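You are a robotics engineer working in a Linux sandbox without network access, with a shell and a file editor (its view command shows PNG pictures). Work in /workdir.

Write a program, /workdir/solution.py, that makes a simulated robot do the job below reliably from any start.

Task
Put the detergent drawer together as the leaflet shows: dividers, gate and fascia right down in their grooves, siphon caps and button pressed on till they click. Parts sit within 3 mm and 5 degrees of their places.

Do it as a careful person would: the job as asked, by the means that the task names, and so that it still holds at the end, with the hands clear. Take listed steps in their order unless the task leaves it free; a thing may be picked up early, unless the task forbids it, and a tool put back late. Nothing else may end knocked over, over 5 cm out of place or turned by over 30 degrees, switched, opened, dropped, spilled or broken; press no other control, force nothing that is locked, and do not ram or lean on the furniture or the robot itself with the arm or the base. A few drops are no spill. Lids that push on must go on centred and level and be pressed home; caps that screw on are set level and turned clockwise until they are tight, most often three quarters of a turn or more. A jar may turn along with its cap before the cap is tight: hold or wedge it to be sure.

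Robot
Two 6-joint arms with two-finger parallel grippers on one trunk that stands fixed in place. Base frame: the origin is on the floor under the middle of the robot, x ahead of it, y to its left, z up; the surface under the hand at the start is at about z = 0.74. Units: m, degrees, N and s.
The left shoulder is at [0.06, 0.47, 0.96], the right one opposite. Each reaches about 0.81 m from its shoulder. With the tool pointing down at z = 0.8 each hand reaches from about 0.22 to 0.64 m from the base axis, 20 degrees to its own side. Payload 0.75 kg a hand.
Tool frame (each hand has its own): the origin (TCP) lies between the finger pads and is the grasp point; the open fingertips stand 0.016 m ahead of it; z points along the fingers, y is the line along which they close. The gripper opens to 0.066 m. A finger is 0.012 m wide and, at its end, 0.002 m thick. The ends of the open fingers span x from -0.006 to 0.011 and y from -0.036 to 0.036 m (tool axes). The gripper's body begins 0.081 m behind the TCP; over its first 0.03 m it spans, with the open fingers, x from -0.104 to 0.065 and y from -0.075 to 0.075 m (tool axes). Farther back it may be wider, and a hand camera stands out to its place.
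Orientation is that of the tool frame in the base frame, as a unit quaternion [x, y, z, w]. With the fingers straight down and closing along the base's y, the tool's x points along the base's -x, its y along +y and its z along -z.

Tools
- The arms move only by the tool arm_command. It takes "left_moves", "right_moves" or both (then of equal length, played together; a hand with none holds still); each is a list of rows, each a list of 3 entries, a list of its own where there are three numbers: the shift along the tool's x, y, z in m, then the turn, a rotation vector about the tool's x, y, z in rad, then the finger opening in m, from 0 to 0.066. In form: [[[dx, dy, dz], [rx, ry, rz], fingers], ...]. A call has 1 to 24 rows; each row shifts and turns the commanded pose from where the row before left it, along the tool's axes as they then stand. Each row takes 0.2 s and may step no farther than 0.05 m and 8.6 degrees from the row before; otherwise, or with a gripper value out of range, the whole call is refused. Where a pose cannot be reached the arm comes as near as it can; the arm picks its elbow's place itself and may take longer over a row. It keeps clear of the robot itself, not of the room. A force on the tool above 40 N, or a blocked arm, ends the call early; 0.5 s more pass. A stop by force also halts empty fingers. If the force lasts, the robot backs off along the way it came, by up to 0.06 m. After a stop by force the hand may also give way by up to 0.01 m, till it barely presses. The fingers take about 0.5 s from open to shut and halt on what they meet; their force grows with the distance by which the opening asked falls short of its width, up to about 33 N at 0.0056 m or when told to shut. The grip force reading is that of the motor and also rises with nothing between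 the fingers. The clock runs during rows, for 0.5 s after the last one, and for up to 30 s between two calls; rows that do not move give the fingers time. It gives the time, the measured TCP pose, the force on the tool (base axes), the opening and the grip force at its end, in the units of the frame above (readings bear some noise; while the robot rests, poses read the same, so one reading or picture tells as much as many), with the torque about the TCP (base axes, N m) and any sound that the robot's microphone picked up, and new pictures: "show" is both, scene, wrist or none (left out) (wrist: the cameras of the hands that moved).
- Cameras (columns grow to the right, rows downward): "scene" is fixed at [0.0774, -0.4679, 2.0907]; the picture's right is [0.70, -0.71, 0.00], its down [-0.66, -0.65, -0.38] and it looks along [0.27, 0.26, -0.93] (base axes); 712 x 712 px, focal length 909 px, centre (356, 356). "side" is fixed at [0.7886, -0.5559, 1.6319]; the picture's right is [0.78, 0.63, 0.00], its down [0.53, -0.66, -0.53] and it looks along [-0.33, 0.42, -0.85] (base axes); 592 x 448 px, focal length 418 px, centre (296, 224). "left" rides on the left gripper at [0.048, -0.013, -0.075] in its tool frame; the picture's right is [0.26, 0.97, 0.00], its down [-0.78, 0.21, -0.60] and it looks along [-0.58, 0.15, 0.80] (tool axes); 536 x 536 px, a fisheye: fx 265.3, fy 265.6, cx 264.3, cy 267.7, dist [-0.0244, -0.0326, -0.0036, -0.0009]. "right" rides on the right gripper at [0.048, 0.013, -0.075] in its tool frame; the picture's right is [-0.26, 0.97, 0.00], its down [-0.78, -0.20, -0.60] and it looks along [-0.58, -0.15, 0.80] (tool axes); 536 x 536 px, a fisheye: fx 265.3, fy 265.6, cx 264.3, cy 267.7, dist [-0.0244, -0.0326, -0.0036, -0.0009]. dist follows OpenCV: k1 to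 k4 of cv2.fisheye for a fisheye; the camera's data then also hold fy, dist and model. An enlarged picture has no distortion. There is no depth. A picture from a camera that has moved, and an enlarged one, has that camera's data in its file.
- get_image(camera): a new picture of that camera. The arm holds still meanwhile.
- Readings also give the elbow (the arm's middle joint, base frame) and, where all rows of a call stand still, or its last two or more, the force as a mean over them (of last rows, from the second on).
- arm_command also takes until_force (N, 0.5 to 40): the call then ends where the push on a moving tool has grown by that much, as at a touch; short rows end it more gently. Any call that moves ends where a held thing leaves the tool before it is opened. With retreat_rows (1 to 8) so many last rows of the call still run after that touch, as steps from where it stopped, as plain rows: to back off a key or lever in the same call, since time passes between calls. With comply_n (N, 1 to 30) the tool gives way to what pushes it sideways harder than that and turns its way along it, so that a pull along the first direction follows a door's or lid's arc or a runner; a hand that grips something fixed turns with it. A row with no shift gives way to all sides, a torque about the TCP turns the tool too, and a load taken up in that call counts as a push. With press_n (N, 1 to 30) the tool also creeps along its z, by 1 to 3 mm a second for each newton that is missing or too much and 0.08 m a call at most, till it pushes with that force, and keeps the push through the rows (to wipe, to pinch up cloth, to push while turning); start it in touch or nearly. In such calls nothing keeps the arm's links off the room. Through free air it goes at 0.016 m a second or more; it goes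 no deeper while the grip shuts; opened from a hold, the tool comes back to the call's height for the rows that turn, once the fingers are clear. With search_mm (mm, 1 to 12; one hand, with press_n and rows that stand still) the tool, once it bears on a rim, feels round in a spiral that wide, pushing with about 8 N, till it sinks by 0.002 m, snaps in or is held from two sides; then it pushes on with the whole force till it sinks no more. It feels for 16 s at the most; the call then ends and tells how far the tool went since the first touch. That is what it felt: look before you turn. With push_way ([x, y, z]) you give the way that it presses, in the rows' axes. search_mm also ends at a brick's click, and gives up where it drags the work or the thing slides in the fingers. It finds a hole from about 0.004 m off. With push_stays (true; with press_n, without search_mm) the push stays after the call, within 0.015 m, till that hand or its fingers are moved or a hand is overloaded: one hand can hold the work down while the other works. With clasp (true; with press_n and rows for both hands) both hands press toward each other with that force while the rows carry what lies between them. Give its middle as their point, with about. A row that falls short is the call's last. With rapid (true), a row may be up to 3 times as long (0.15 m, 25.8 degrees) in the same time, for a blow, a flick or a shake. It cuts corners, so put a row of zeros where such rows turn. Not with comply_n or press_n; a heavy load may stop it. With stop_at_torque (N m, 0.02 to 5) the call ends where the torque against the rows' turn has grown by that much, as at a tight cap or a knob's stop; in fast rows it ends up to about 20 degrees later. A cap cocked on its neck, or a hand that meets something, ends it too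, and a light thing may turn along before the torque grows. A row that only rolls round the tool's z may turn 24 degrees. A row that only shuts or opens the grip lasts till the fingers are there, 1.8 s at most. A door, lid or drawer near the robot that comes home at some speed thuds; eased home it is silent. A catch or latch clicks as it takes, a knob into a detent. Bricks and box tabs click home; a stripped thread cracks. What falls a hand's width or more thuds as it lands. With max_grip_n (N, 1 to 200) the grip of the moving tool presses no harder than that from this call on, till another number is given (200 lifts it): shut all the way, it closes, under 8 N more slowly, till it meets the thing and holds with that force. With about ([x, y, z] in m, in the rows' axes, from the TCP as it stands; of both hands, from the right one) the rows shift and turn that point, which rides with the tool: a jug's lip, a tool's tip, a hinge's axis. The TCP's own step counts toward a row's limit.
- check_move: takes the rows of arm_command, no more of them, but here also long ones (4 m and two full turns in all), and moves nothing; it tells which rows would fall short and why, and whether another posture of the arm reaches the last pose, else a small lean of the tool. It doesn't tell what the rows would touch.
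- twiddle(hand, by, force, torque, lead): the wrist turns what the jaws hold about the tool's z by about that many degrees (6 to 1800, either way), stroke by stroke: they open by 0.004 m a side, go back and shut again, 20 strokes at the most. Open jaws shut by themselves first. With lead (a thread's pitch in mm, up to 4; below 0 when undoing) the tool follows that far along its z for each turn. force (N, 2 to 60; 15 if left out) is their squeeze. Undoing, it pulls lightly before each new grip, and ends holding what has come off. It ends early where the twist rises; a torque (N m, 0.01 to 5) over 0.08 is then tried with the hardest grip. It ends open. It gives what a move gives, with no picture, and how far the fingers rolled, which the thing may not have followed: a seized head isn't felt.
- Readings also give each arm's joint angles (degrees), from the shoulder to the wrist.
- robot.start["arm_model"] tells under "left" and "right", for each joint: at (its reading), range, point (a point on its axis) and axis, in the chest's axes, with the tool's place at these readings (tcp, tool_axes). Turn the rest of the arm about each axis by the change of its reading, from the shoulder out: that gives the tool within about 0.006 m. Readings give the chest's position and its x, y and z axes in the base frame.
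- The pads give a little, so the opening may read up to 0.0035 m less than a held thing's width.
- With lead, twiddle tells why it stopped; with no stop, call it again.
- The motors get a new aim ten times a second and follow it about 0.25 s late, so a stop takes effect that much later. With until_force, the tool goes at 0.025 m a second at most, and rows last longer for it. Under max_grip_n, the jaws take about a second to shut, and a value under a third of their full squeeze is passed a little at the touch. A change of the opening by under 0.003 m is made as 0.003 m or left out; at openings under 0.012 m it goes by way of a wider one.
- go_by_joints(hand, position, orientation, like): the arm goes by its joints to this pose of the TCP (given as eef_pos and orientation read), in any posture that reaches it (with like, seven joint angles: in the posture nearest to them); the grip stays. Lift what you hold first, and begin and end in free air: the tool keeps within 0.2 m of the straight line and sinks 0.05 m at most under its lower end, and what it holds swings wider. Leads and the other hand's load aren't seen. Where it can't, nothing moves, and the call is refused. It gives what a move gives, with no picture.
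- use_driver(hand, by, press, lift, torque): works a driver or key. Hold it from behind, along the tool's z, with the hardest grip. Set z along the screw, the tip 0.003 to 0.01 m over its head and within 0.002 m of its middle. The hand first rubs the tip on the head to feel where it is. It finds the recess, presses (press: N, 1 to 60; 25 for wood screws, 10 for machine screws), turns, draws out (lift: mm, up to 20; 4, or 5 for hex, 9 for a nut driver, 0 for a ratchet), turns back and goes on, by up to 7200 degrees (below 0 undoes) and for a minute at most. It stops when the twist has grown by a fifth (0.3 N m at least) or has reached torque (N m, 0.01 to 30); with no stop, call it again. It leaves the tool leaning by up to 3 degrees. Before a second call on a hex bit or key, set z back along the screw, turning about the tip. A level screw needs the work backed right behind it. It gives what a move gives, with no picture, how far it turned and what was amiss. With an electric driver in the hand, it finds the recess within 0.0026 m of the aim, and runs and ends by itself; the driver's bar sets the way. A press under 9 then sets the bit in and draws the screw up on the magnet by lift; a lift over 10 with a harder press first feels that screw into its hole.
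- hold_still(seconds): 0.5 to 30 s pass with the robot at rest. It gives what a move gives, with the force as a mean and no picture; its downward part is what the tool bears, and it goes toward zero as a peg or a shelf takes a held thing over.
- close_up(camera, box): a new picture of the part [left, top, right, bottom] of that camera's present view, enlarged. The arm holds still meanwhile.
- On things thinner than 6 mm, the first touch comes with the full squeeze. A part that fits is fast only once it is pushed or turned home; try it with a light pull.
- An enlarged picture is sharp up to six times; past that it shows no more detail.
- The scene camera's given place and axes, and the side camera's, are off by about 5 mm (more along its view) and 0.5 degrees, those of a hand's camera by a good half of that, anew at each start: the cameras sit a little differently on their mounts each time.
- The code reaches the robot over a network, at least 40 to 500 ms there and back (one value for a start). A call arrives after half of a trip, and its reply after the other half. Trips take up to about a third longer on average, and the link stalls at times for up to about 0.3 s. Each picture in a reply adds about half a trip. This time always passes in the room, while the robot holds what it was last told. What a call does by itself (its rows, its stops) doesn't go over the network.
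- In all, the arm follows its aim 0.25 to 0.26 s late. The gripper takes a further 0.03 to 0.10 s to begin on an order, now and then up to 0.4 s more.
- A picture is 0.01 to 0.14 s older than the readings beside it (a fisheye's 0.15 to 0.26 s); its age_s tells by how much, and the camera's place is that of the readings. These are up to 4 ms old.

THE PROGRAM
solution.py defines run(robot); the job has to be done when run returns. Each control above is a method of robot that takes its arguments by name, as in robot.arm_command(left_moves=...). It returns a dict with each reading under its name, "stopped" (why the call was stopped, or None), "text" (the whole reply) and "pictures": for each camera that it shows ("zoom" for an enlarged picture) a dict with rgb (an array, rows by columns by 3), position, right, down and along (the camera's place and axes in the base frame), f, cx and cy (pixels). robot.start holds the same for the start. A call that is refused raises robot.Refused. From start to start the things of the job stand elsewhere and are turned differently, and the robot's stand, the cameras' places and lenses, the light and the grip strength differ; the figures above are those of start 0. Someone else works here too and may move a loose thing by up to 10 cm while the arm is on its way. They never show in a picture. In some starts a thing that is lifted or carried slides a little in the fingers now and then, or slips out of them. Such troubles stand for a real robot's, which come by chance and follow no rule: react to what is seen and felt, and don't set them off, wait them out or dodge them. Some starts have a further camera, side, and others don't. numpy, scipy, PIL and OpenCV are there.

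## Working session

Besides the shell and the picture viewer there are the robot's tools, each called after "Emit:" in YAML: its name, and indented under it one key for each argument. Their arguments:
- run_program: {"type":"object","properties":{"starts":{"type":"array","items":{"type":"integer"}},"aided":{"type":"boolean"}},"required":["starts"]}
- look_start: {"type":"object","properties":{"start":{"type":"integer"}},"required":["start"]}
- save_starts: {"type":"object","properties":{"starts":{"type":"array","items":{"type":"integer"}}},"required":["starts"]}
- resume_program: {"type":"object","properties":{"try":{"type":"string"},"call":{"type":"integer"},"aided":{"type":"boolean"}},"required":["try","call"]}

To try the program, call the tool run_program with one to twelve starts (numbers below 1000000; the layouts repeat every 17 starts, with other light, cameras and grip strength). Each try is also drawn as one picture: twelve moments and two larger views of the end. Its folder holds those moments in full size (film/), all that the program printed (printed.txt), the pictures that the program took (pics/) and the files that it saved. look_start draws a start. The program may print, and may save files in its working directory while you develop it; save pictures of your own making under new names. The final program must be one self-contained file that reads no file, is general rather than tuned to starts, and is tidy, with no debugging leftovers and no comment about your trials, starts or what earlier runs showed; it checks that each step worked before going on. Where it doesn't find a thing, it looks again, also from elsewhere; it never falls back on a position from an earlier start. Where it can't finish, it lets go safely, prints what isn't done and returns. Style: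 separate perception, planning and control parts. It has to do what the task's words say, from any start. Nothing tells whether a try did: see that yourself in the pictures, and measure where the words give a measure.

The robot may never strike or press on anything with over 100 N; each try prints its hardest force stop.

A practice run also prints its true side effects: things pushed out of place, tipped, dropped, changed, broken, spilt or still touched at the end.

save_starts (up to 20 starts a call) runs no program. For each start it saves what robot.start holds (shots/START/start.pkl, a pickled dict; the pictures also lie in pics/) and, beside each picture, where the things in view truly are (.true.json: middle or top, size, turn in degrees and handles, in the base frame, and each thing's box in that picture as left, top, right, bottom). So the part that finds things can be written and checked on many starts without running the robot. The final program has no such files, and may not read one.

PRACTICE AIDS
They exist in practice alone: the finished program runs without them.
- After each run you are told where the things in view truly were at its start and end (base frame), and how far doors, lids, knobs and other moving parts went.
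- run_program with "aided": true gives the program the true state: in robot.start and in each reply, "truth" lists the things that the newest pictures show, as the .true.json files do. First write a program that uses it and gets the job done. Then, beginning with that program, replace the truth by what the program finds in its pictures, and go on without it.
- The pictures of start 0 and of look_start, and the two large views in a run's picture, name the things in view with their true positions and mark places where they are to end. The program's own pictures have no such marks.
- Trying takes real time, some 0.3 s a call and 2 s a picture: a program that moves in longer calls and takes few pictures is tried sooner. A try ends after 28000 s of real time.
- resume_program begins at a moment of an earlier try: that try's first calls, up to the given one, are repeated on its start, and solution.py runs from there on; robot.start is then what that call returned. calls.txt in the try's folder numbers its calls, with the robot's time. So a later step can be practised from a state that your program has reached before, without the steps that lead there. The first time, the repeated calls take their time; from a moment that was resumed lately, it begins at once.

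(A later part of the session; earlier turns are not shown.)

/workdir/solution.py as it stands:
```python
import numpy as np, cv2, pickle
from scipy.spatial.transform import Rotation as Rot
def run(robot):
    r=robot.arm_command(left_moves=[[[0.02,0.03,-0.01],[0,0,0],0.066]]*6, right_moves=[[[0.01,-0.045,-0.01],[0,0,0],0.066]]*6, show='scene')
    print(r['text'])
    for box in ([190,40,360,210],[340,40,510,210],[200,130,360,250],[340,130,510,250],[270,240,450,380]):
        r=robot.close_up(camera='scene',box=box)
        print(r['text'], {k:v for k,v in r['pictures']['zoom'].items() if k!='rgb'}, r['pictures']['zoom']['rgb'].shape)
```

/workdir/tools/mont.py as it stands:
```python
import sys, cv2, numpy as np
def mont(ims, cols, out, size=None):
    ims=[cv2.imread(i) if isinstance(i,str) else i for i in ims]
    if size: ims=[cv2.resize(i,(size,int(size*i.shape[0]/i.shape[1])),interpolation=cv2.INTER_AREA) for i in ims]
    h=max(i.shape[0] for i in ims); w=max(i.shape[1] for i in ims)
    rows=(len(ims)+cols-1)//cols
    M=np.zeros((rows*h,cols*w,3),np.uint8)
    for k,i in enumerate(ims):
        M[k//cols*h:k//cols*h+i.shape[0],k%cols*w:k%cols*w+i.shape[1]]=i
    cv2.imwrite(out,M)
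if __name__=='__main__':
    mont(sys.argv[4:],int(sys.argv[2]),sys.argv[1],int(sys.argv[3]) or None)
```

View /workdir/view/a.png

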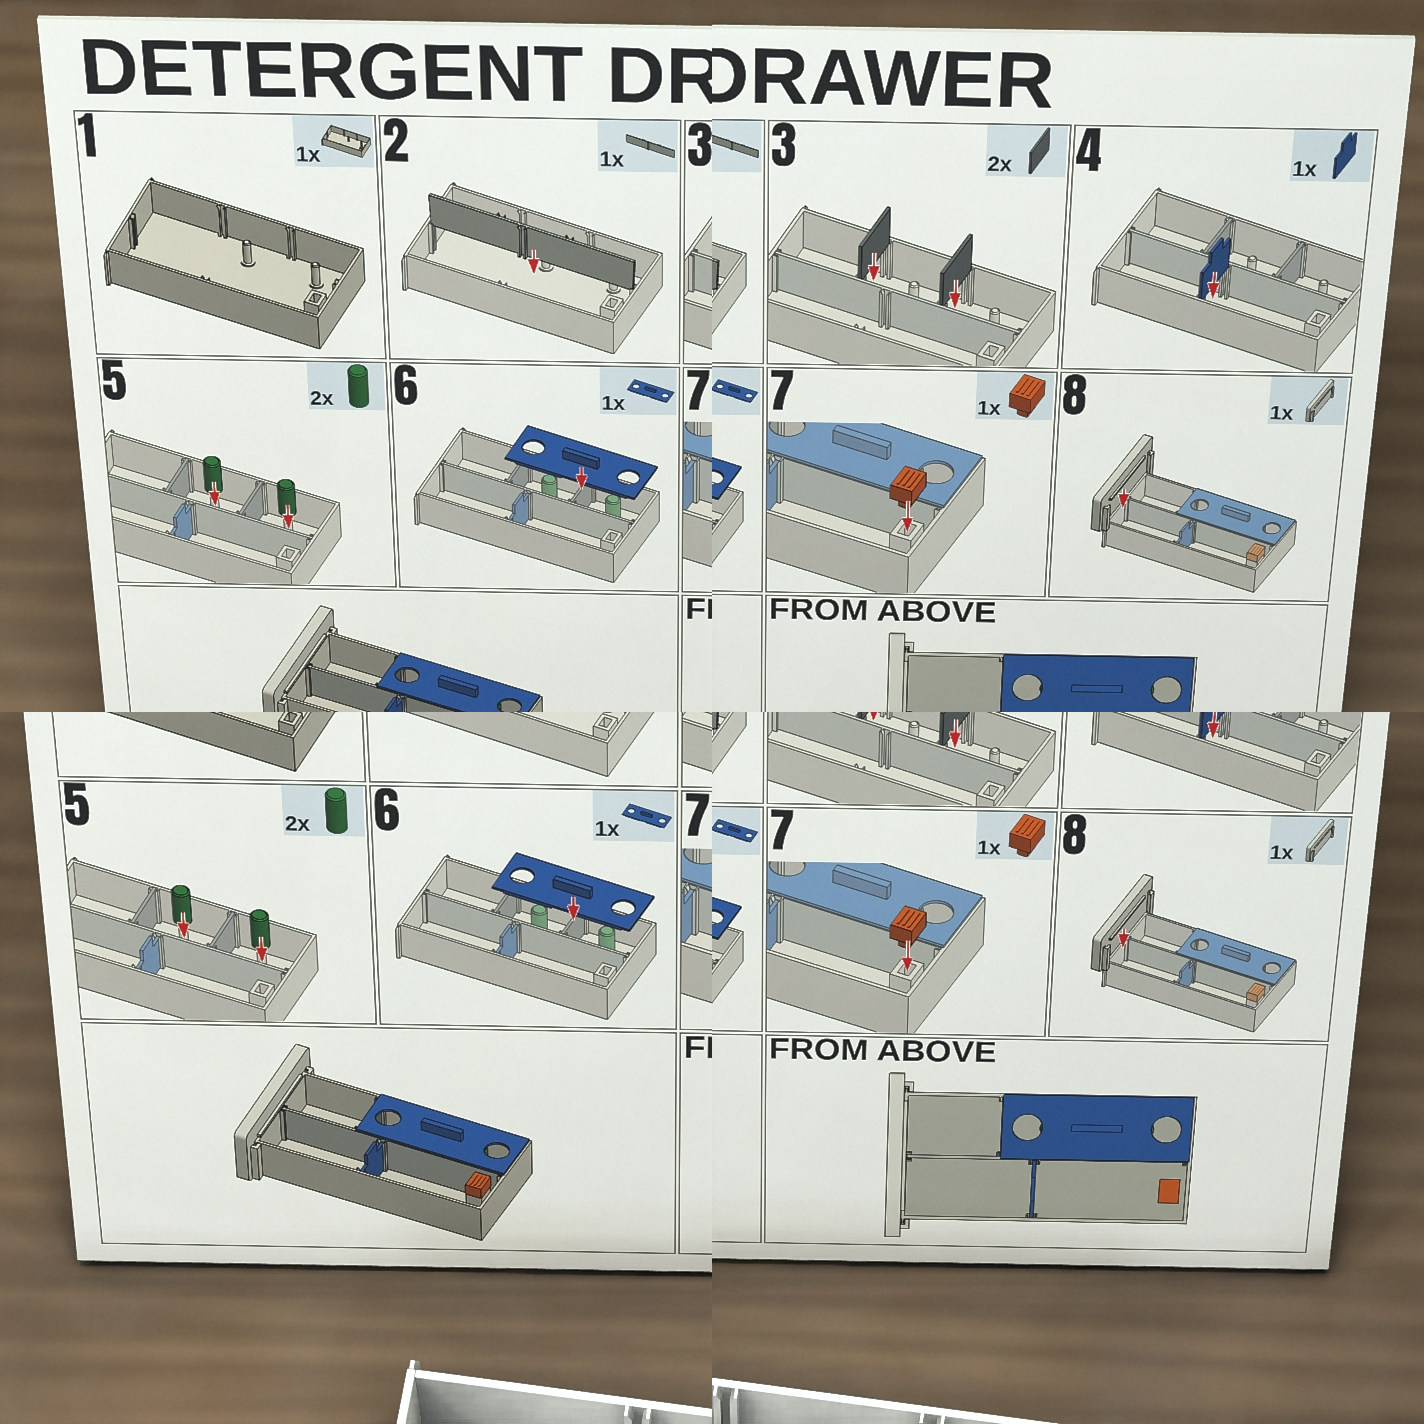

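View /workdir/runs/003_start8/pics/006_zoom.png

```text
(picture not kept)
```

View /workdir/runs/003_start8/film.png

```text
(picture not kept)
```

```bash
cd /workdir; mkdir -p exp; cat > exp/base.py <<'E'
import numpy as np, cv2, pickle, time
from scipy.spatial.transform import Rotation as Rot
np.set_printoptions(precision=4,suppress=True,linewidth=160)
def T_(p=(0,0,0),R=np.eye(3)):
    T=np.eye(4);T[:3,:3]=R;T[:3,3]=p;return T
def inv(T):
    return T_(-T[:3,:3].T@T[:3,3],T[:3,:3].T)
def rv(v): return Rot.from_rotvec(v).as_matrix()
def Rz(a): return rv([0,0,np.radians(a)])
def Ry(a): return rv([0,np.radians(a),0])
def Rx(a): return rv([np.radians(a),0,0])
def logR(R): return Rot.from_matrix(R).as_rotvec()
DOWN=np.diag([-1.,1,-1])
class Log:
    def __init__(s,robot):
        s.r=robot;s.start=robot.start;s.Refused=robot.Refused;s.f=open('log.pkl','wb');s.n=0;s.last=robot.start
        s.dump('start',{},robot.start)
    def dump(s,name,kw,r):
        d=dict(r);d['pictures']={k:{a:b for a,b in v.items() if a!='rgb'} for k,v in r.get('pictures',{}).items()}
        pickle.dump((name,kw,d,time.time()),s.f);s.f.flush()
    def __getattr__(s,name):
        def f(**kw):
            r=getattr(s.r,name)(**kw);s.dump(name,kw,r)
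            if 'left_eef_pos' in r: s.last=r
            return r
        return f
class Hand:
    def __init__(s,robot,side):
        s.robot=robot;s.side=side;s.cmd=s.read();s.w=robot.start[side+'_width']
    def read(s):
        r=s.robot.last
        return T_(r[s.side+'_eef_pos'],Rot.from_quat(r[s.side+'_orientation']).as_matrix())
    def rows(s,T,step=0.04,ang=8,n=1):
        d=T[:3,3]-s.cmd[:3,3];w=logR(s.cmd[:3,:3].T@T[:3,:3])
        n=int(max(n,np.ceil(np.linalg.norm(d)/step),np.ceil(np.degrees(np.linalg.norm(w))/ang)))
        out=[];R=s.cmd[:3,:3]
        for i in range(n):
            out.append([list(map(float,R.T@d/n)),list(map(float,w/n)),s.w]);R=R@rv(w/n)
        return out
    def go(s,T,w=None,n=1,step=0.04,hold=0,**kw):
        if w is not None: s.w=w
        rows=s.rows(T,n=n,step=step)+[[[0,0,0],[0,0,0],s.w]]*hold
        for i in range(0,len(rows),24):
            r=s.robot.arm_command(**{s.side+'_moves':rows[i:i+24]},**kw)
        s.cmd=T.copy()
        return r
    def err(s,T=None):
        T=s.cmd if T is None else T
        M=s.read()
        return np.r_[(M[:3,3]-T[:3,3])*1000,np.degrees(logR(M[:3,:3]@T[:3,:3].T))].round(2)
E
cat > exp/e1.py <<'E'
def run(robot):
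    robot=Log(robot);R=Hand(robot,'right');L=Hand(robot,'left')
    L.go(T_([0.3,0.4,1.05],DOWN))
    T=T_([0.36,-0.04,0.88],DOWN)
    r=R.go(T);print('arrive',R.err(),r['right_wrist_force'])
    for i in range(3):
        r=R.go(T);print('zero',R.err(),r['right_wrist_force'])
    r=robot.hold_still(seconds=2);print('hold',R.err(),r['right_wrist_force'])
    T0=R.read()
    for ax in range(3):
        out=[]
        for sg in (1,-1,1):
            for i in range(8 if sg==1 else 16):
                T[ax,3]+=0.001*sg;r=R.go(T);out.append(R.err(T0)[ax])
        print(ax,np.array(out),R.err(T0))
    r=robot.get_image(camera='right');print(list(r))
    for box in ([134,134,402,402],[0,0,536,536],[300,100,500,300],[230,230,320,320]):
        r=robot.close_up(camera='right',box=box)
        print(r['text'], {k:v for k,v in r['pictures']['zoom'].items() if k!='rgb'}, r['pictures']['zoom']['rgb'].shape)
    R.go(T,w=0.0,hold=3);r=robot.get_image(camera='right');print(r['pictures']['right']['position'],r['pictures']['right']['along'])
    r=robot.close_up(camera='right',box=[134,134,402,402])
E
cat exp/base.py exp/e1.py > solution.py
```

```text
(no output)
```

Emit:
run_program:
  starts: [8]

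```text
start 8: the program ran to its end; ended at 121 s after 110 calls; force stops 0; side effects: none; picture: runs/004_start8/film.png
truly, at the start (base frame, m): detergent drawer middle [0.449, -0.004, 0.764], turned -99.0 degrees; long divider middle [0.477, -0.29, 0.771], turned -88.0 degrees; short divider middle [0.42, 0.249, 0.771], turned -89.0 degrees; short divider middle [0.421, 0.184, 0.771], turned -89.0 degrees; liquid gate middle [0.31, 0.215, 0.776], turned -89.0 degrees; softener cover middle [0.393, -0.221, 0.759], turned 90.0 degrees; drawer fascia middle [0.369, 0.316, 0.784], turned -89.0 degrees; siphon cap middle [0.295, -0.18, 0.757], turned -47.0 degrees; siphon cap middle [0.296, -0.282, 0.757], turned 143.0 degrees; release button middle [0.404, -0.403, 0.757], turned -68.0 degrees; divider board middle [0.37, 0.254, 0.75], turned -89.0 degrees; drawer leaflet middle [0.679, 0.007, 0.873], turned -92.0 degrees; yellow t-shirt middle [0.625, 0.514, 0.775], its own corners (two of the hem, then the upper outer ends) [[0.63, 0.594, 0.742], [0.648, 0.518, 0.741], [0.527, 0.497, 0.741], [0.698, 0.574, 0.743]], the middle of its top edge [0.572, 0.422, 0.742], 17% lying open; siphon board middle [0.392, -0.293, 0.751], turned -88.0 degrees
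truly, at the end (base frame, m): detergent drawer middle [0.449, -0.004, 0.764], turned -99.0 degrees; long divider middle [0.477, -0.29, 0.771], turned -88.0 degrees; short divider middle [0.42, 0.249, 0.771], turned -89.0 degrees; short divider middle [0.421, 0.184, 0.771], turned -89.0 degrees; liquid gate middle [0.31, 0.215, 0.776], turned -89.0 degrees; softener cover middle [0.393, -0.221, 0.759], turned 90.0 degrees; drawer fascia middle [0.369, 0.316, 0.784], turned -89.0 degrees; siphon cap middle [0.295, -0.18, 0.757], turned -47.0 degrees; siphon cap middle [0.296, -0.282, 0.757], turned 143.0 degrees; release button middle [0.404, -0.403, 0.757], turned -68.0 degrees; siphon board middle [0.392, -0.293, 0.751], turned -88.0 degrees; drawer leaflet middle [0.679, 0.007, 0.873], turned -92.0 degrees; divider board middle [0.37, 0.254, 0.75], turned -89.0 degrees; yellow t-shirt middle [0.625, 0.514, 0.775], its own corners (two of the hem, then the upper outer ends) [[0.63, 0.594, 0.742], [0.648, 0.518, 0.741], [0.527, 0.497, 0.741], [0.698, 0.574, 0.743]], the middle of its top edge [0.572, 0.422, 0.742], 17% lying open
arrive [-1.1   1.    3.9   0.23  0.   -0.34] [-1.1, -1.5, 1.5]
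zero [-0.7   1.2   3.4   0.23  0.   -0.34] [-1.3, -2.8, 1.7]
zero [-0.7   1.3   3.2   0.23  0.   -0.34] [-1.1, -2.5, 2.0]
zero [-0.7   1.3   3.1   0.23  0.   -0.34] [-0.9, -1.9, 1.0]
hold [-0.4   1.3   2.5   0.23  0.   -0.34] [-1.1, -1.9, 0.6]
0 [ 0.   0.6  0.7  1.5  3.5  3.9  5.1  6.4  6.5  6.6  6.5  6.3  6.3  5.   3.9  2.6  2.1  0.9 -0.1 -1.6 -3.3 -3.9 -5.9 -6.4 -6.5 -6.5 -6.3 -6.1 -4.8 -3.8 -3.1
 -2.2] [-2.2  -1.1  -5.2  -0.46  0.46  0.12]
1 [-0.6  0.2  1.   2.4  2.9  3.   4.2  5.4  5.9  5.9  5.   2.9  2.8  2.1  0.4 -1.6 -2.6 -2.7 -3.3 -3.9 -4.2 -6.  -7.6 -9.1 -9.2 -9.5 -8.7 -7.3 -5.6 -5.5 -4.
 -2.4] [ 1.6  -2.4   0.1   0.    0.11  0.11]
2 [ 0.2  0.2  0.3  1.6  1.7  2.   3.2  3.5  3.6  3.7  3.5  3.5  3.1  3.   2.5  1.8  1.3  1.1  0.6  0.1 -0.8 -1.6 -3.2 -3.8 -4.2 -5.8 -6.1 -6.2 -6.2 -6.  -6.1
 -5.9] [ 0.4  -2.1  -5.9  -0.34  0.34  0.12]
['stopped', 'text', 'taken', 'pictures']
1.58 times; it has an f, cx and cy of its own {'position': array([ 0.3125, -0.0278,  0.951 ]), 'right': array([ 0.2598,  0.9657, -0.0042]), 'down': array([ 0.7777, -0.2067,  0.5936]), 'along': array([ 0.5724, -0.1576, -0.8047]), 'f': 419.9, 'cx': 258.4, 'cy': 267.0, 'age_s': 0.248} (536, 536, 3)
0.47 times; it has an f, cx and cy of its own {'position': array([ 0.3125, -0.0277,  0.9511]), 'right': array([ 0.2598,  0.9657, -0.004 ]), 'down': array([ 0.7777, -0.2068,  0.5937]), 'along': array([ 0.5724, -0.1575, -0.8047]), 'f': 125.0, 'cx': 267.8, 'cy': 267.8, 'age_s': 0.223} (536, 536, 3)
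0.87 times; it has an f, cx and cy of its own {'position': array([ 0.3125, -0.0277,  0.9512]), 'right': array([ 0.2598,  0.9657, -0.0039]), 'down': array([ 0.7776, -0.2068,  0.5937]), 'along': array([ 0.5725, -0.1574, -0.8047]), 'f': 229.8, 'cx': 43.0, 'cy': 492.7, 'age_s': 0.219} (536, 536, 3)
5.80 times; it has an f, cx and cy of its own {'position': array([ 0.3125, -0.0276,  0.9513]), 'right': array([ 0.2598,  0.9657, -0.0037]), 'down': array([ 0.7776, -0.2069,  0.5938]), 'along': array([ 0.5726, -0.1573, -0.8046]), 'f': 1538.1, 'cx': 202.7, 'cy': 223.3, 'age_s': 0.217} (536, 536, 3)
[ 0.3129 -0.0277  0.9516] [ 0.5744 -0.1601 -0.8028]
```

```bash
cd /workdir; ls runs/004_start8 runs/004_start8/pics
```

```text
runs/004_start8:
calls.txt
film
film.png
log.pkl
pics
printed.txt
solution.py

runs/004_start8/pics:
000_left.json
000_left.png
000_right.json
000_right.png
000_scene.json
000_scene.png
000_side.json
000_side.png
123_right.json
123_right.png
125_zoom.json
125_zoom.png
126_zoom.json
126_zoom.png
127_zoom.json
127_zoom.png
128_zoom.json
128_zoom.png
130_right.json
130_right.png
131_zoom.json
131_zoom.png
```

```bash
cd /workdir; python3 tools/mont.py view/a.png 3 0 runs/004_start8/pics/{123_right,125_zoom,126_zoom,127_zoom,130_right,131_zoom}.png; tail -12 runs/004_start8/calls.txt
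```

```text
99 111.3 s arm_command
100 112.4 s arm_command
101 113.5 s arm_command
102 114.6 s arm_command
103 115.0 s get_image
104 115.5 s close_up
105 116.0 s close_up
106 116.6 s close_up
107 117.1 s close_up
108 119.4 s arm_command
109 119.8 s get_image
110 120.4 s close_up
```

View /workdir/view/a.png

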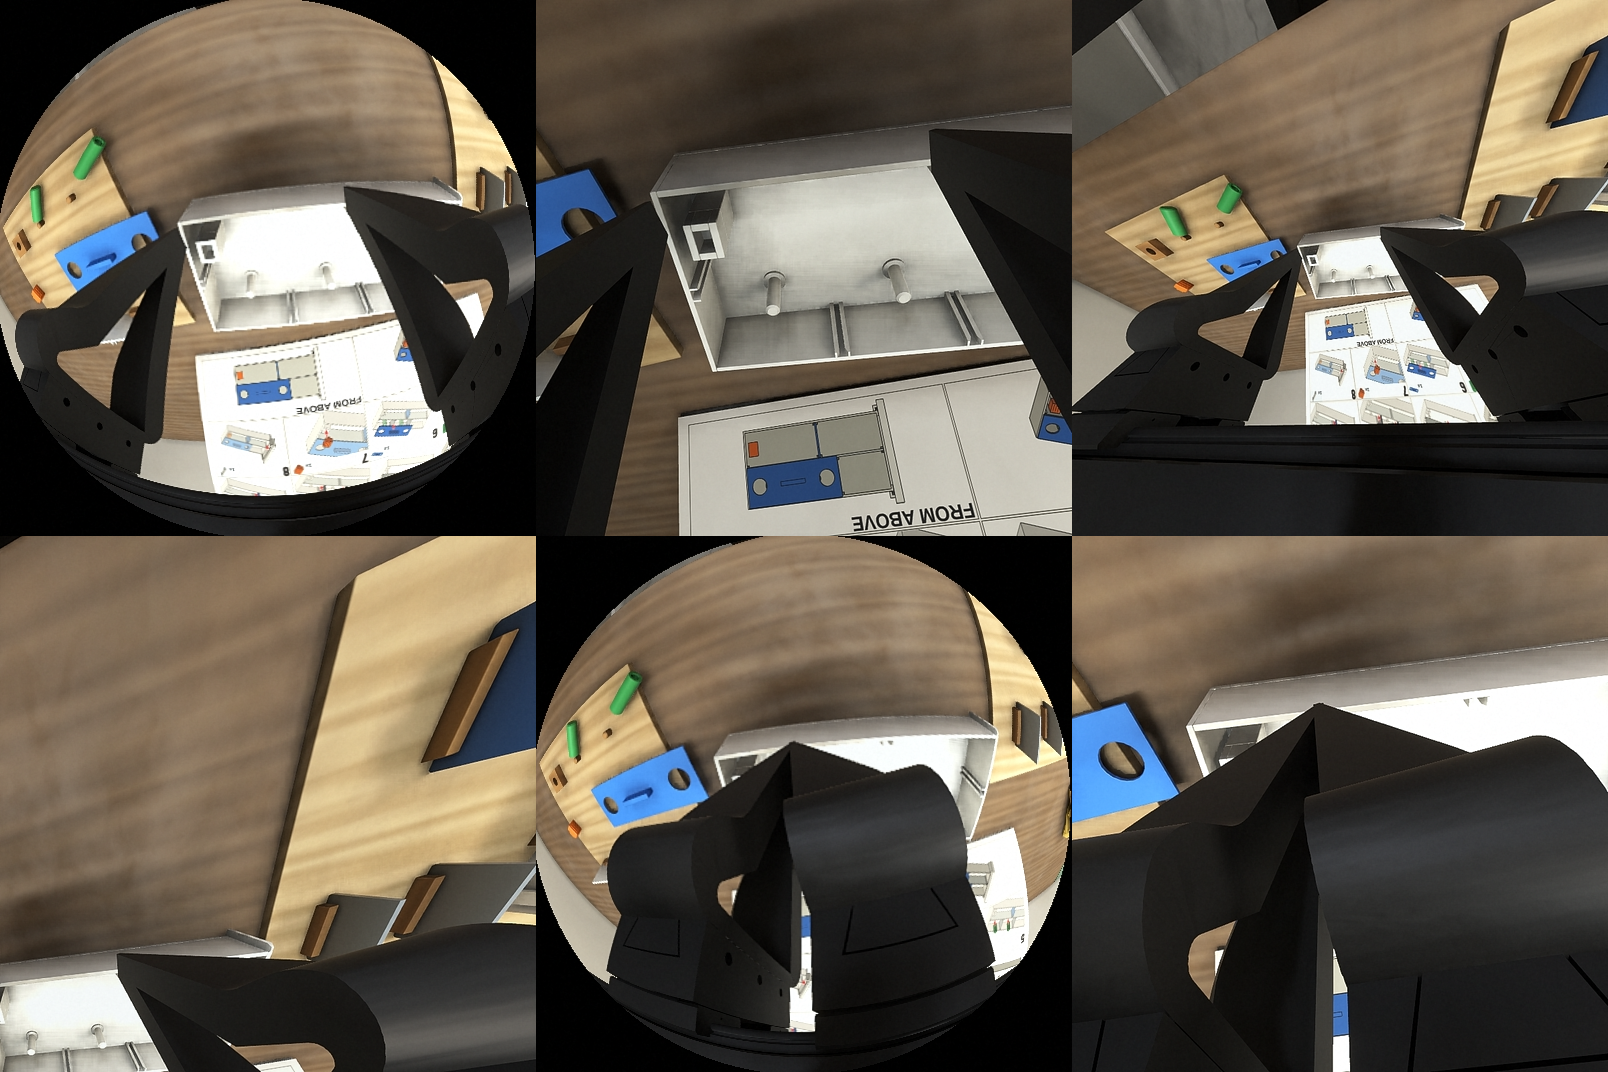

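```bash
cd /workdir; cat >> exp/base.py <<'E'
def campose(p): return T_(p['position'],np.c_[p['right'],p['down'],p['along']])
def fish(cam,xy):
    xy=np.atleast_2d(xy);r=np.linalg.norm(xy,axis=1,keepdims=True)+1e-12;t=np.arctan(r);k=cam['dist']
    td=t*(1+k[0]*t**2+k[1]*t**4+k[2]*t**6+k[3]*t**8)
    return xy/r*td*[cam['f'],cam['fy']]+[cam['cx'],cam['cy']]
def zoom_at(robot,H,P,rad):
    cam=robot.start['pictures'][H.side];s=robot.start
    X=inv(T_(s[H.side+'_eef_pos'],Rot.from_quat(s[H.side+'_orientation']).as_matrix()))@campose(cam)
    C=H.read()@X;q=(inv(C)@np.r_[P,1])[:3]
    c=fish(cam,q[:2]/q[2])[0];h=max(45,265*rad/np.linalg.norm(q))
    box=[int(np.clip(v,0,536)) for v in (c[0]-h,c[1]-h,c[0]+h,c[1]+h)]
    return robot.close_up(camera=H.side,box=box)
def view(robot,H,P,yaw,tilt,dist,rad,ang=18):
    R=Rz(yaw)@Ry(-tilt)@DOWN
    sy=0.013 if H.side=='right' else -0.013
    d=np.array([-np.sin(np.radians(ang)),0,np.cos(np.radians(ang))])
    p=np.array(P)-R@(np.array([0.048,sy,-0.075])+d*dist)
    H.go(T_(p,R),hold=4)
    r=zoom_at(robot,H,P,rad)
    return r
E
cat > exp/e2.py <<'E'
def run(robot):
    robot=Log(robot);R=Hand(robot,'right');L=Hand(robot,'left')
    L.go(T_([0.3,0.4,1.05],DOWN))
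    D=T_([0.459,-0.142,0.74],Rz(178))
    def W(x,y,z): return (D@[x,y,z,1])[:3]
    for yaw,tilt in ((0,0),(90,0),(-90,0),(45,20),(180-20,-10)):
        view(robot,R,W(0,0,0.03),yaw,tilt,0.24,0.14)
        print(R.err())
        if yaw==-90: R.go(T_([0.42,-0.2,0.95],DOWN))
        for p in ((0.09,0,0.03),(-0.09,0,0.03),(0,0.0,0.03)):
            zoom_at(robot,R,W(*p),0.07)
    R.go(T_([0.42,-0.2,0.95],Rz(60)@DOWN))
    for p,yaw,tilt in (((0.1,-0.02,0.04),0,-10),((0.1,-0.02,0.04),70,10),((-0.035,0.055,0.04),-60,0),((0.09,0.03,0.025),-30,0),((-0.112,0,0.04),10,15),((-0.112,0.06,0.03),30,15),((0,-0.055,0.04),60,15)):
        view(robot,R,W(*p),yaw,tilt,0.14,0.04)
        R.go(T_(R.cmd[:3,3]+[0,0,0.04],R.cmd[:3,:3]))
E
cat exp/base.py exp/e2.py > solution.py
```

```text
(no output)
```

Emit:
run_program:
  starts: [3]

```text
start 3: the program ran to its end; ended at 71 s after 50 calls; force stops 0; side effects: none; picture: runs/005_start3/film.png
truly, at the start (base frame, m): detergent drawer middle [0.459, -0.142, 0.764], turned 178.0 degrees; long divider middle [0.556, -0.439, 0.771], turned -91.0 degrees; short divider middle [0.535, 0.117, 0.771], turned -90.0 degrees; short divider middle [0.535, 0.052, 0.771], turned -90.0 degrees; liquid gate middle [0.425, 0.084, 0.776], turned -90.0 degrees; softener cover middle [0.476, -0.437, 0.759], turned -91.0 degrees; drawer fascia middle [0.556, 0.274, 0.775], turned 97.0 degrees; siphon cap middle [0.356, -0.342, 0.757], turned -94.0 degrees; siphon cap middle [0.366, -0.424, 0.757], turned -126.0 degrees; release button middle [0.445, -0.557, 0.757], turned -63.0 degrees; divider board middle [0.485, 0.122, 0.75], turned -90.0 degrees; siphon board middle [0.471, -0.437, 0.751], turned -91.0 degrees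; drawer leaflet middle [0.734, -0.198, 0.873], turned -90.0 degrees
truly, at the end (base frame, m): detergent drawer middle [0.459, -0.142, 0.764], turned 178.0 degrees; long divider middle [0.556, -0.439, 0.771], turned -91.0 degrees; short divider middle [0.535, 0.117, 0.771], turned -90.0 degrees; short divider middle [0.535, 0.052, 0.771], turned -90.0 degrees; liquid gate middle [0.425, 0.084, 0.776], turned -90.0 degrees; softener cover middle [0.476, -0.437, 0.759], turned -91.0 degrees; drawer fascia middle [0.556, 0.274, 0.775], turned 97.0 degrees; siphon cap middle [0.356, -0.342, 0.757], turned -94.0 degrees; siphon cap middle [0.366, -0.424, 0.757], turned -126.0 degrees; release button middle [0.445, -0.557, 0.757], turned -63.0 degrees; divider board middle [0.485, 0.122, 0.75], turned -90.0 degrees; drawer leaflet middle [0.734, -0.198, 0.873], turned -90.0 degrees; siphon board middle [0.471, -0.437, 0.751], turned -91.0 degrees
[-1.44 -3.9   2.15 -0.11  0.11  0.  ]
[-1.1   0.06  1.25  0.16 -0.    0.16]
[ 1.1  -0.86  1.45 -0.16 -0.   -0.  ]
[-0.34  0.94 -4.26 -0.35  0.42 -0.03]
[-1.25 -1.41  1.83  0.31  0.16 -0.32]
```

```bash
cd /workdir; f=($(ls runs/005_start3/pics/*zoom.png)); echo ${f[@]##*/}; python3 tools/mont.py view/a.png 4 400 ${f[@]:0:20};  python3 tools/mont.py view/b.png 3 0 ${f[@]:20}
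```

```text
003_zoom.png 004_zoom.png 006_zoom.png 007_zoom.png 009_zoom.png 011_zoom.png 012_zoom.png 013_zoom.png 017_zoom.png 019_zoom.png 021_zoom.png 022_zoom.png 024_zoom.png 025_zoom.png 026_zoom.png 028_zoom.png 031_zoom.png 032_zoom.png 033_zoom.png 034_zoom.png 038_zoom.png 042_zoom.png 046_zoom.png 049_zoom.png 053_zoom.png 057_zoom.png 060_zoom.png
```

View /workdir/view/a.png

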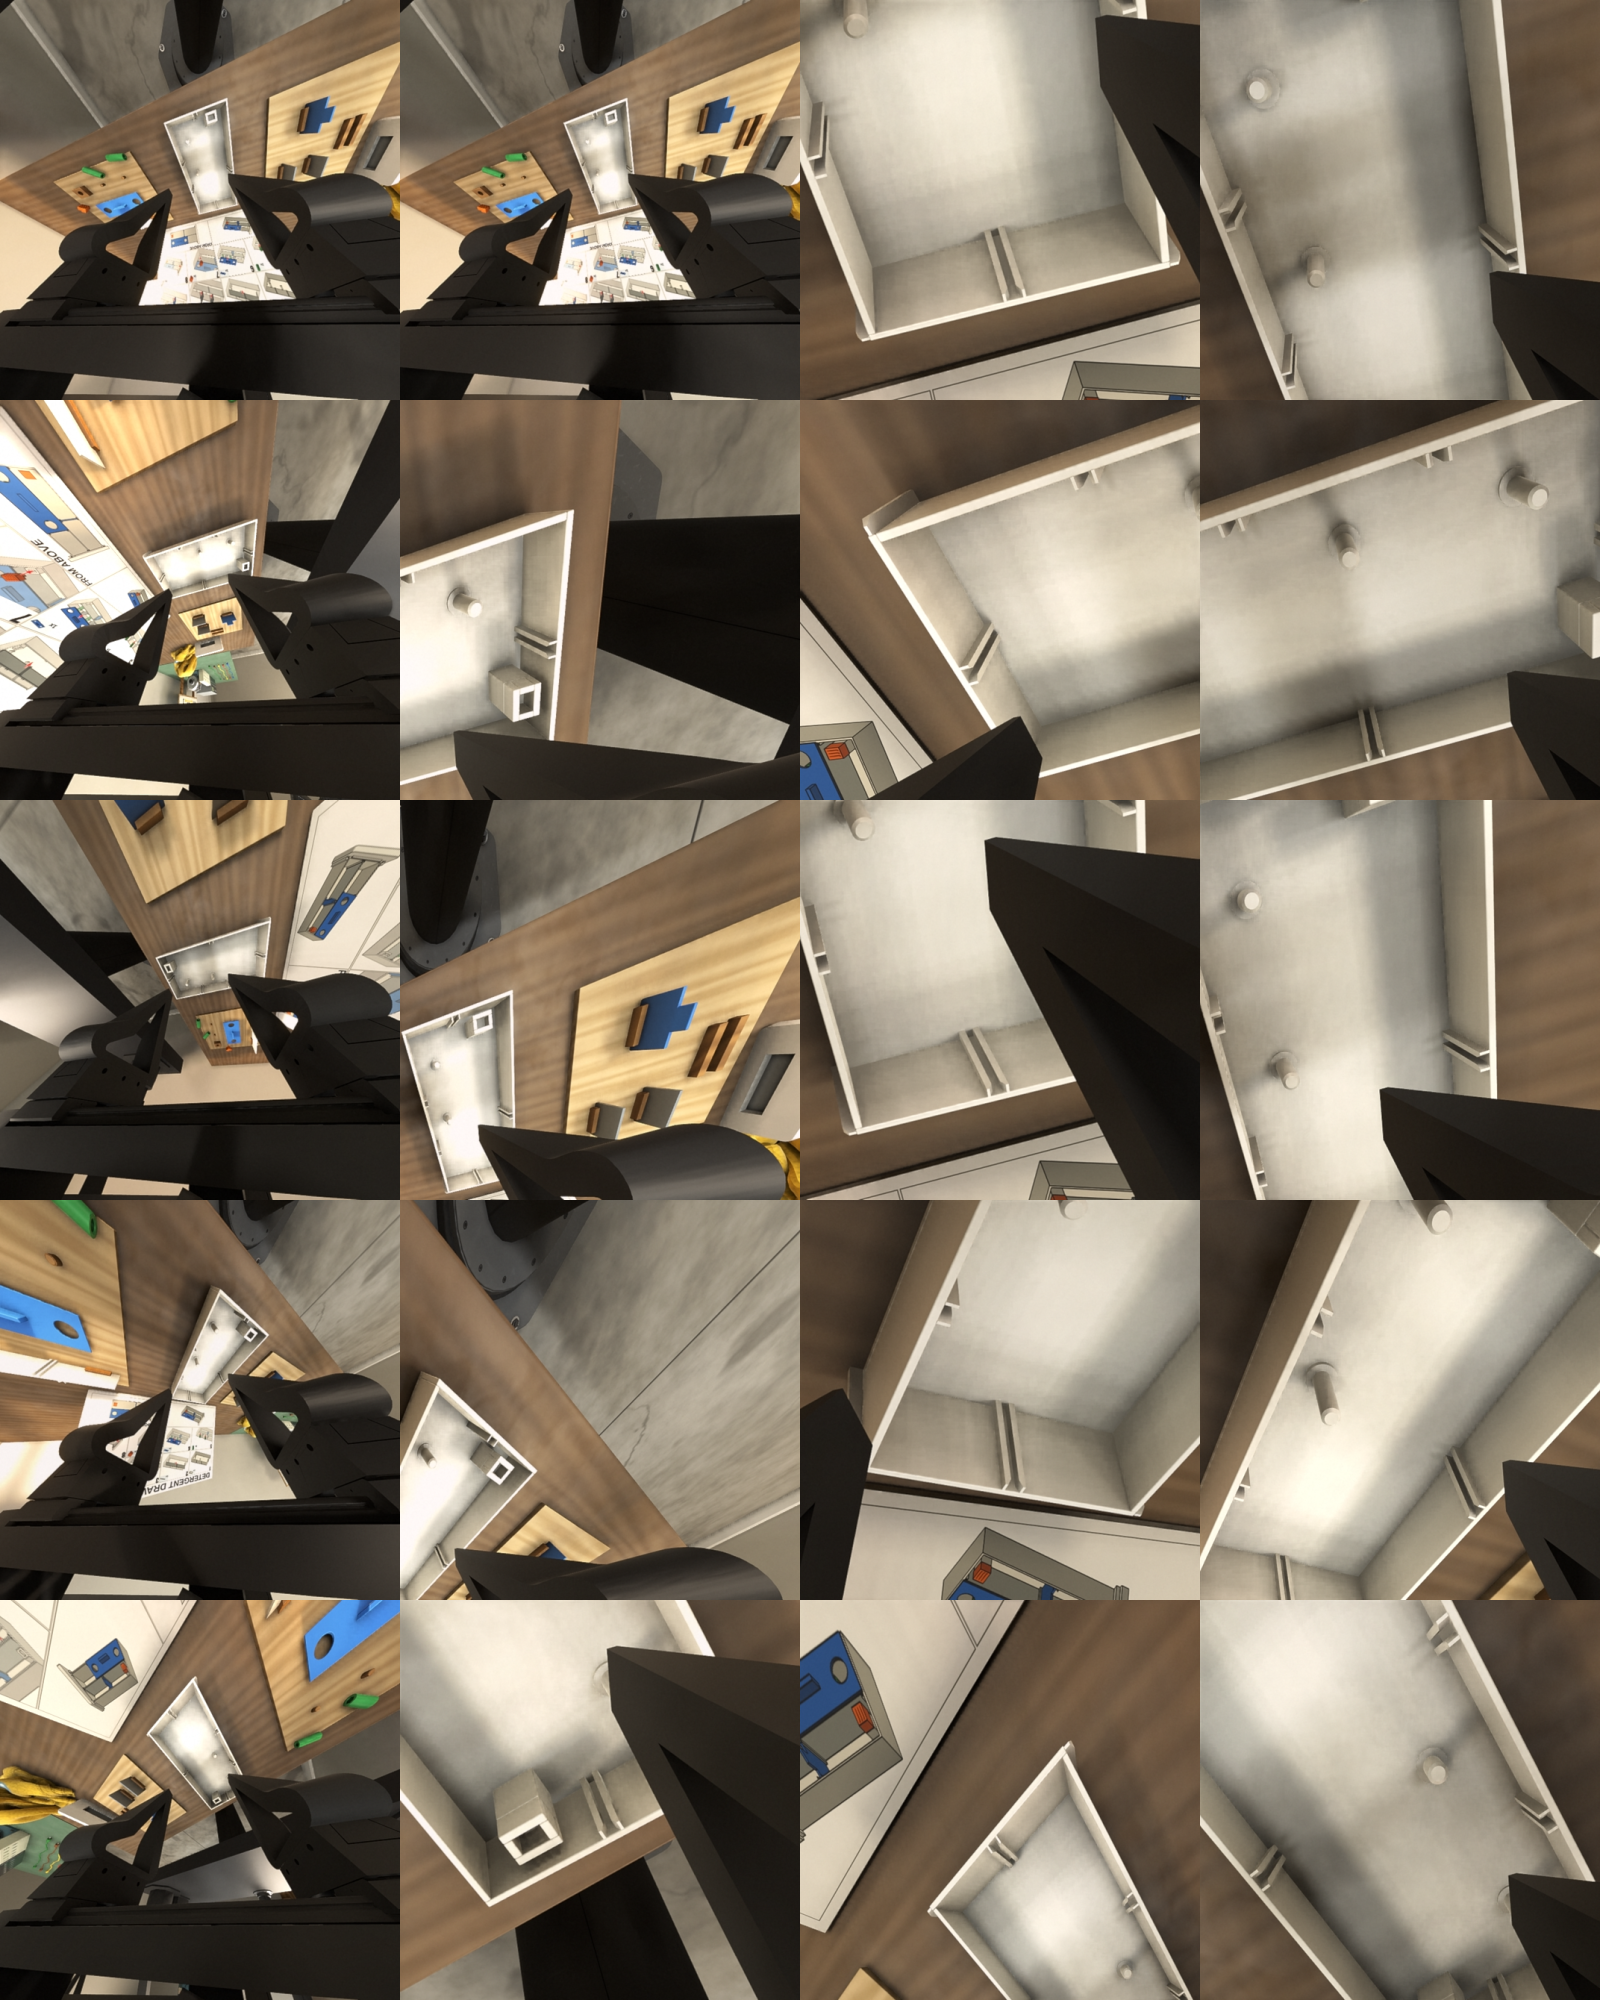

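View /workdir/view/b.png

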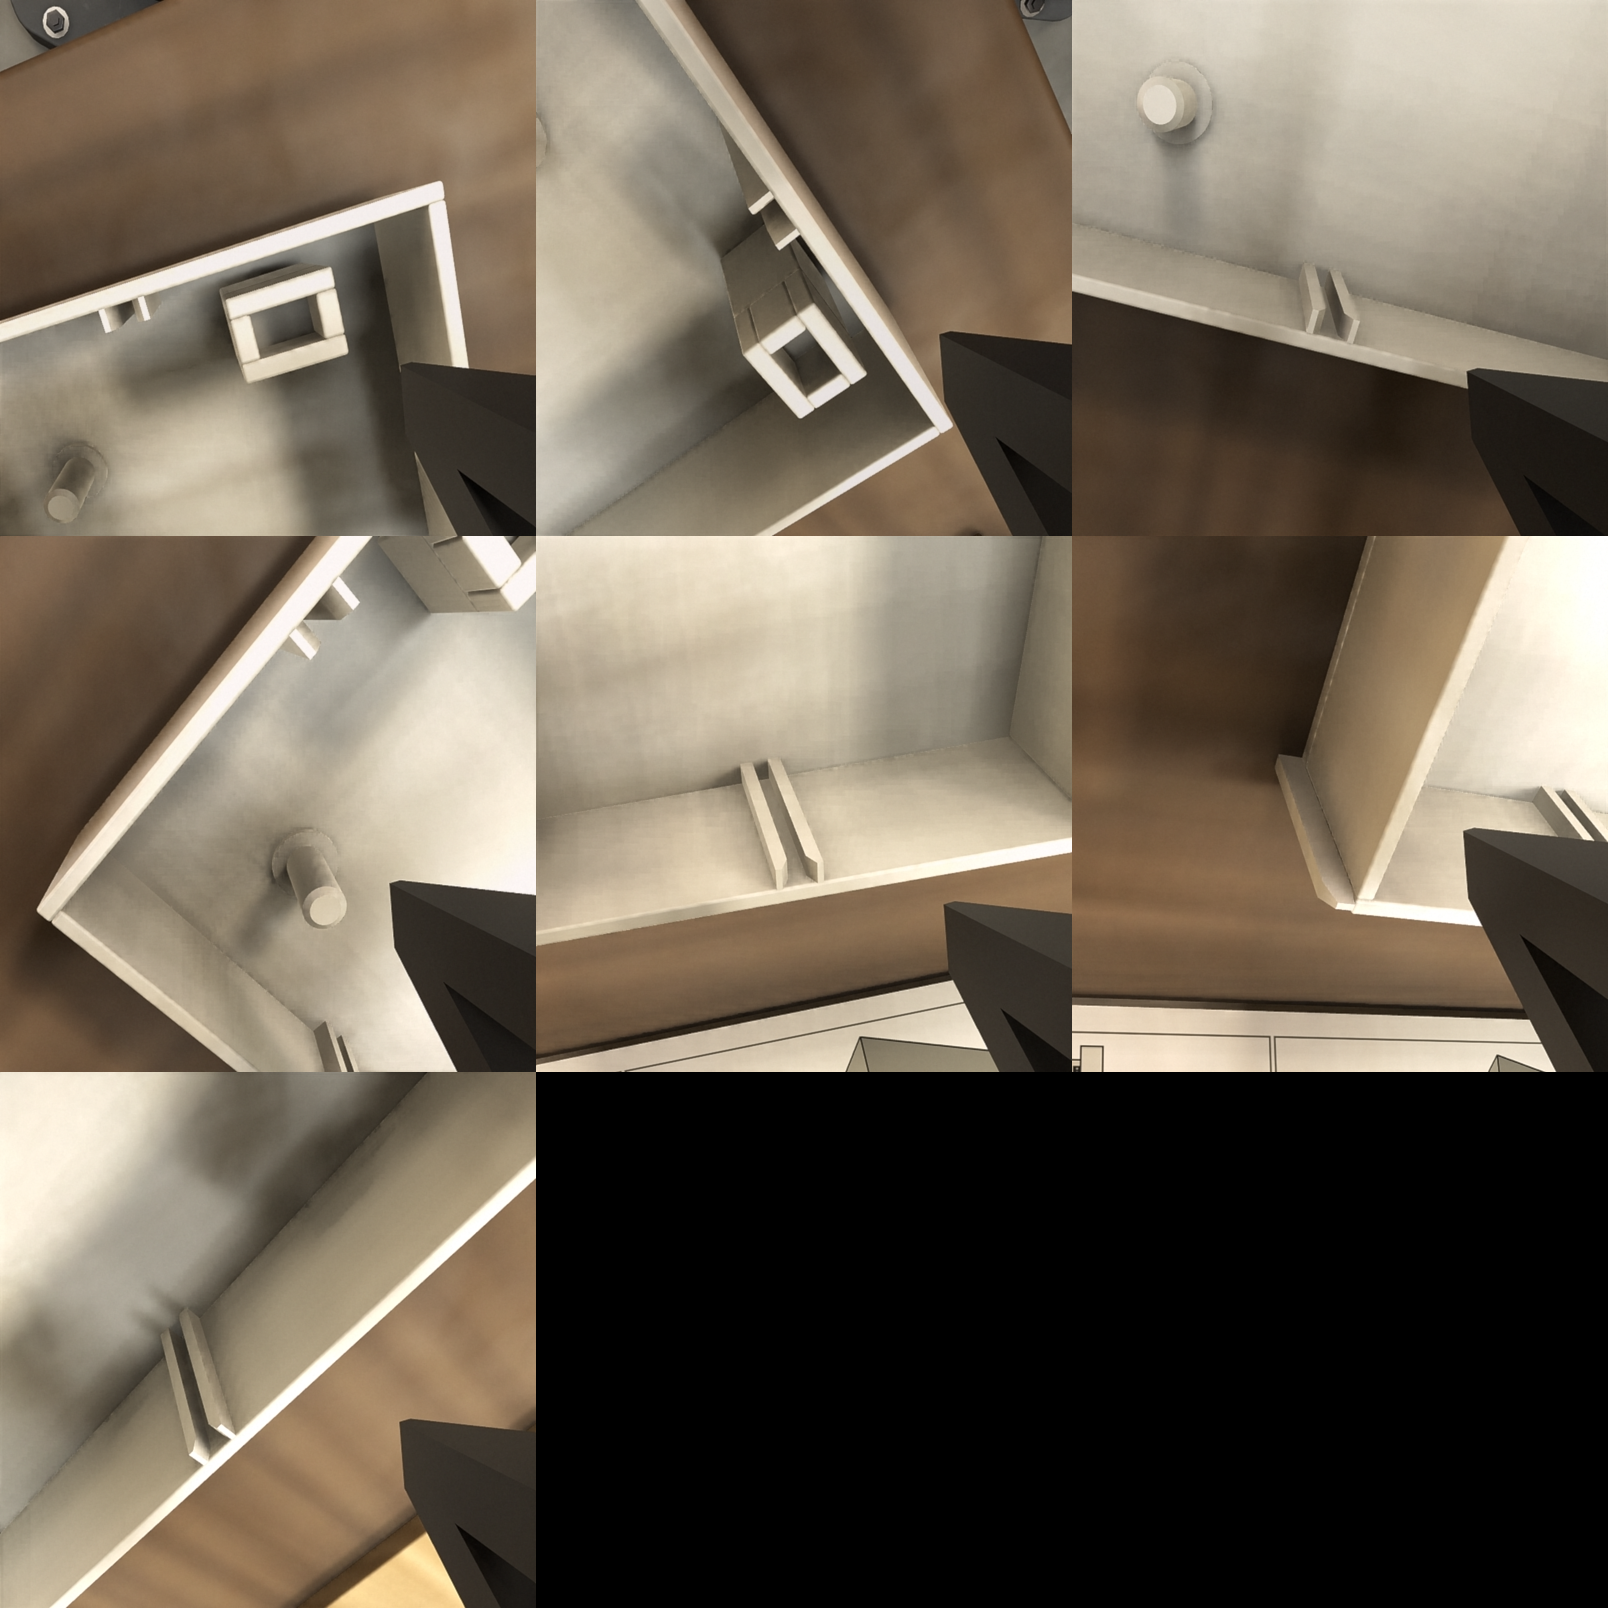

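```bash
cd /workdir; cat > exp/e3.py <<'E'
def run(robot):
    robot=Log(robot);R=Hand(robot,'right');L=Hand(robot,'left')
    def v(H,p,yaw,tilt,dist,rad,more=()):
        view(robot,H,p,yaw,tilt,dist,rad,ang=22)
        for q,r in more: zoom_at(robot,H,q,r)
        H.go(T_(H.cmd[:3,3]+[0,0,0.03],H.cmd[:3,:3]))
    v(R,(0.556,-0.439,0.77),0,20,0.26,0.12,[((0.556,-0.439,0.78),0.05),((0.476,-0.437,0.755),0.08)])
    v(R,(0.556,-0.439,0.77),180-20,-5,0.26,0.12,[((0.556,-0.439,0.78),0.05)])
    v(R,(0.556,-0.439,0.77),90,5,0.26,0.11,[((0.556,-0.439,0.78),0.05)])
    v(R,(0.476,-0.437,0.755),40,25,0.2,0.08)
    v(R,(0.445,-0.557,0.757),0,0,0.16,0.03)
    v(R,(0.445,-0.557,0.757),90,20,0.16,0.03)
    v(R,(0.445,-0.557,0.757),-70,20,0.16,0.03)
    v(R,(0.356,-0.342,0.757),0,25,0.16,0.04)
    v(R,(0.356,-0.342,0.757),150,0,0.16,0.04)
    v(R,(0.39,-0.44,0.755),0,10,0.2,0.08)
    R.go(T_([0.3,-0.4,1.05],DOWN))
    v(L,(0.556,0.274,0.775),-90,20,0.24,0.09)
    v(L,(0.556,0.274,0.775),90,10,0.24,0.09)
    v(L,(0.556,0.274,0.775),-30,15,0.22,0.08,[((0.50,0.274,0.8),0.035)])
    v(L,(0.556,0.274,0.775),30,15,0.22,0.08,[((0.50,0.274,0.8),0.035)])
    v(L,(0.425,0.084,0.776),-70,25,0.18,0.045)
    v(L,(0.425,0.084,0.776),0,0,0.18,0.045)
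    v(L,(0.535,0.117,0.771),-50,30,0.2,0.06)
E
cat exp/base.py exp/e3.py > solution.py
```

```text
(no output)
```

Emit:
run_program:
  starts: [3]

```text
start 3: the program ran to its end; ended at 102 s after 60 calls; force stops 0; side effects: none; picture: runs/006_start3/film.png
truly, at the start (base frame, m): detergent drawer middle [0.459, -0.142, 0.764], turned 178.0 degrees; long divider middle [0.556, -0.439, 0.771], turned -91.0 degrees; short divider middle [0.535, 0.117, 0.771], turned -90.0 degrees; short divider middle [0.535, 0.052, 0.771], turned -90.0 degrees; liquid gate middle [0.425, 0.084, 0.776], turned -90.0 degrees; softener cover middle [0.476, -0.437, 0.759], turned -91.0 degrees; drawer fascia middle [0.556, 0.274, 0.775], turned 97.0 degrees; siphon cap middle [0.356, -0.342, 0.757], turned -94.0 degrees; siphon cap middle [0.366, -0.424, 0.757], turned -126.0 degrees; release button middle [0.445, -0.557, 0.757], turned -63.0 degrees; divider board middle [0.485, 0.122, 0.75], turned -90.0 degrees; siphon board middle [0.471, -0.437, 0.751], turned -91.0 degrees; drawer leaflet middle [0.734, -0.198, 0.873], turned -90.0 degrees
truly, at the end (base frame, m): detergent drawer middle [0.459, -0.142, 0.764], turned 178.0 degrees; long divider middle [0.556, -0.439, 0.771], turned -91.0 degrees; short divider middle [0.535, 0.117, 0.771], turned -90.0 degrees; short divider middle [0.535, 0.052, 0.771], turned -90.0 degrees; liquid gate middle [0.425, 0.084, 0.776], turned -90.0 degrees; softener cover middle [0.476, -0.437, 0.759], turned -91.0 degrees; drawer fascia middle [0.556, 0.274, 0.775], turned 97.0 degrees; siphon cap middle [0.356, -0.342, 0.757], turned -94.0 degrees; siphon cap middle [0.366, -0.424, 0.757], turned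 -126.0 degrees; release button middle [0.445, -0.557, 0.757], turned -63.0 degrees; divider board middle [0.485, 0.122, 0.75], turned -90.0 degrees; yellow t-shirt middle [0.725, 0.364, 0.775], its own corners (two of the hem, then the upper outer ends) [[0.73, 0.444, 0.742], [0.748, 0.368, 0.741], [0.627, 0.347, 0.741], [0.798, 0.424, 0.743]], the middle of its top edge [0.672, 0.272, 0.742], 17% lying open; siphon board middle [0.471, -0.437, 0.751], turned -91.0 degrees
```

```bash
cd /workdir; f=($(ls runs/006_start3/pics/*zoom.png)); echo ${f[@]##*/}; python3 tools/mont.py view/a.png 4 450 ${f[@]:0:14};  python3 tools/mont.py view/b.png 3 0 ${f[@]:14}
```

```text
002_zoom.png 003_zoom.png 004_zoom.png 010_zoom.png 011_zoom.png 015_zoom.png 016_zoom.png 019_zoom.png 023_zoom.png 027_zoom.png 032_zoom.png 035_zoom.png 040_zoom.png 044_zoom.png 049_zoom.png 054_zoom.png 058_zoom.png 059_zoom.png 063_zoom.png 064_zoom.png 068_zoom.png 072_zoom.png 075_zoom.png
```

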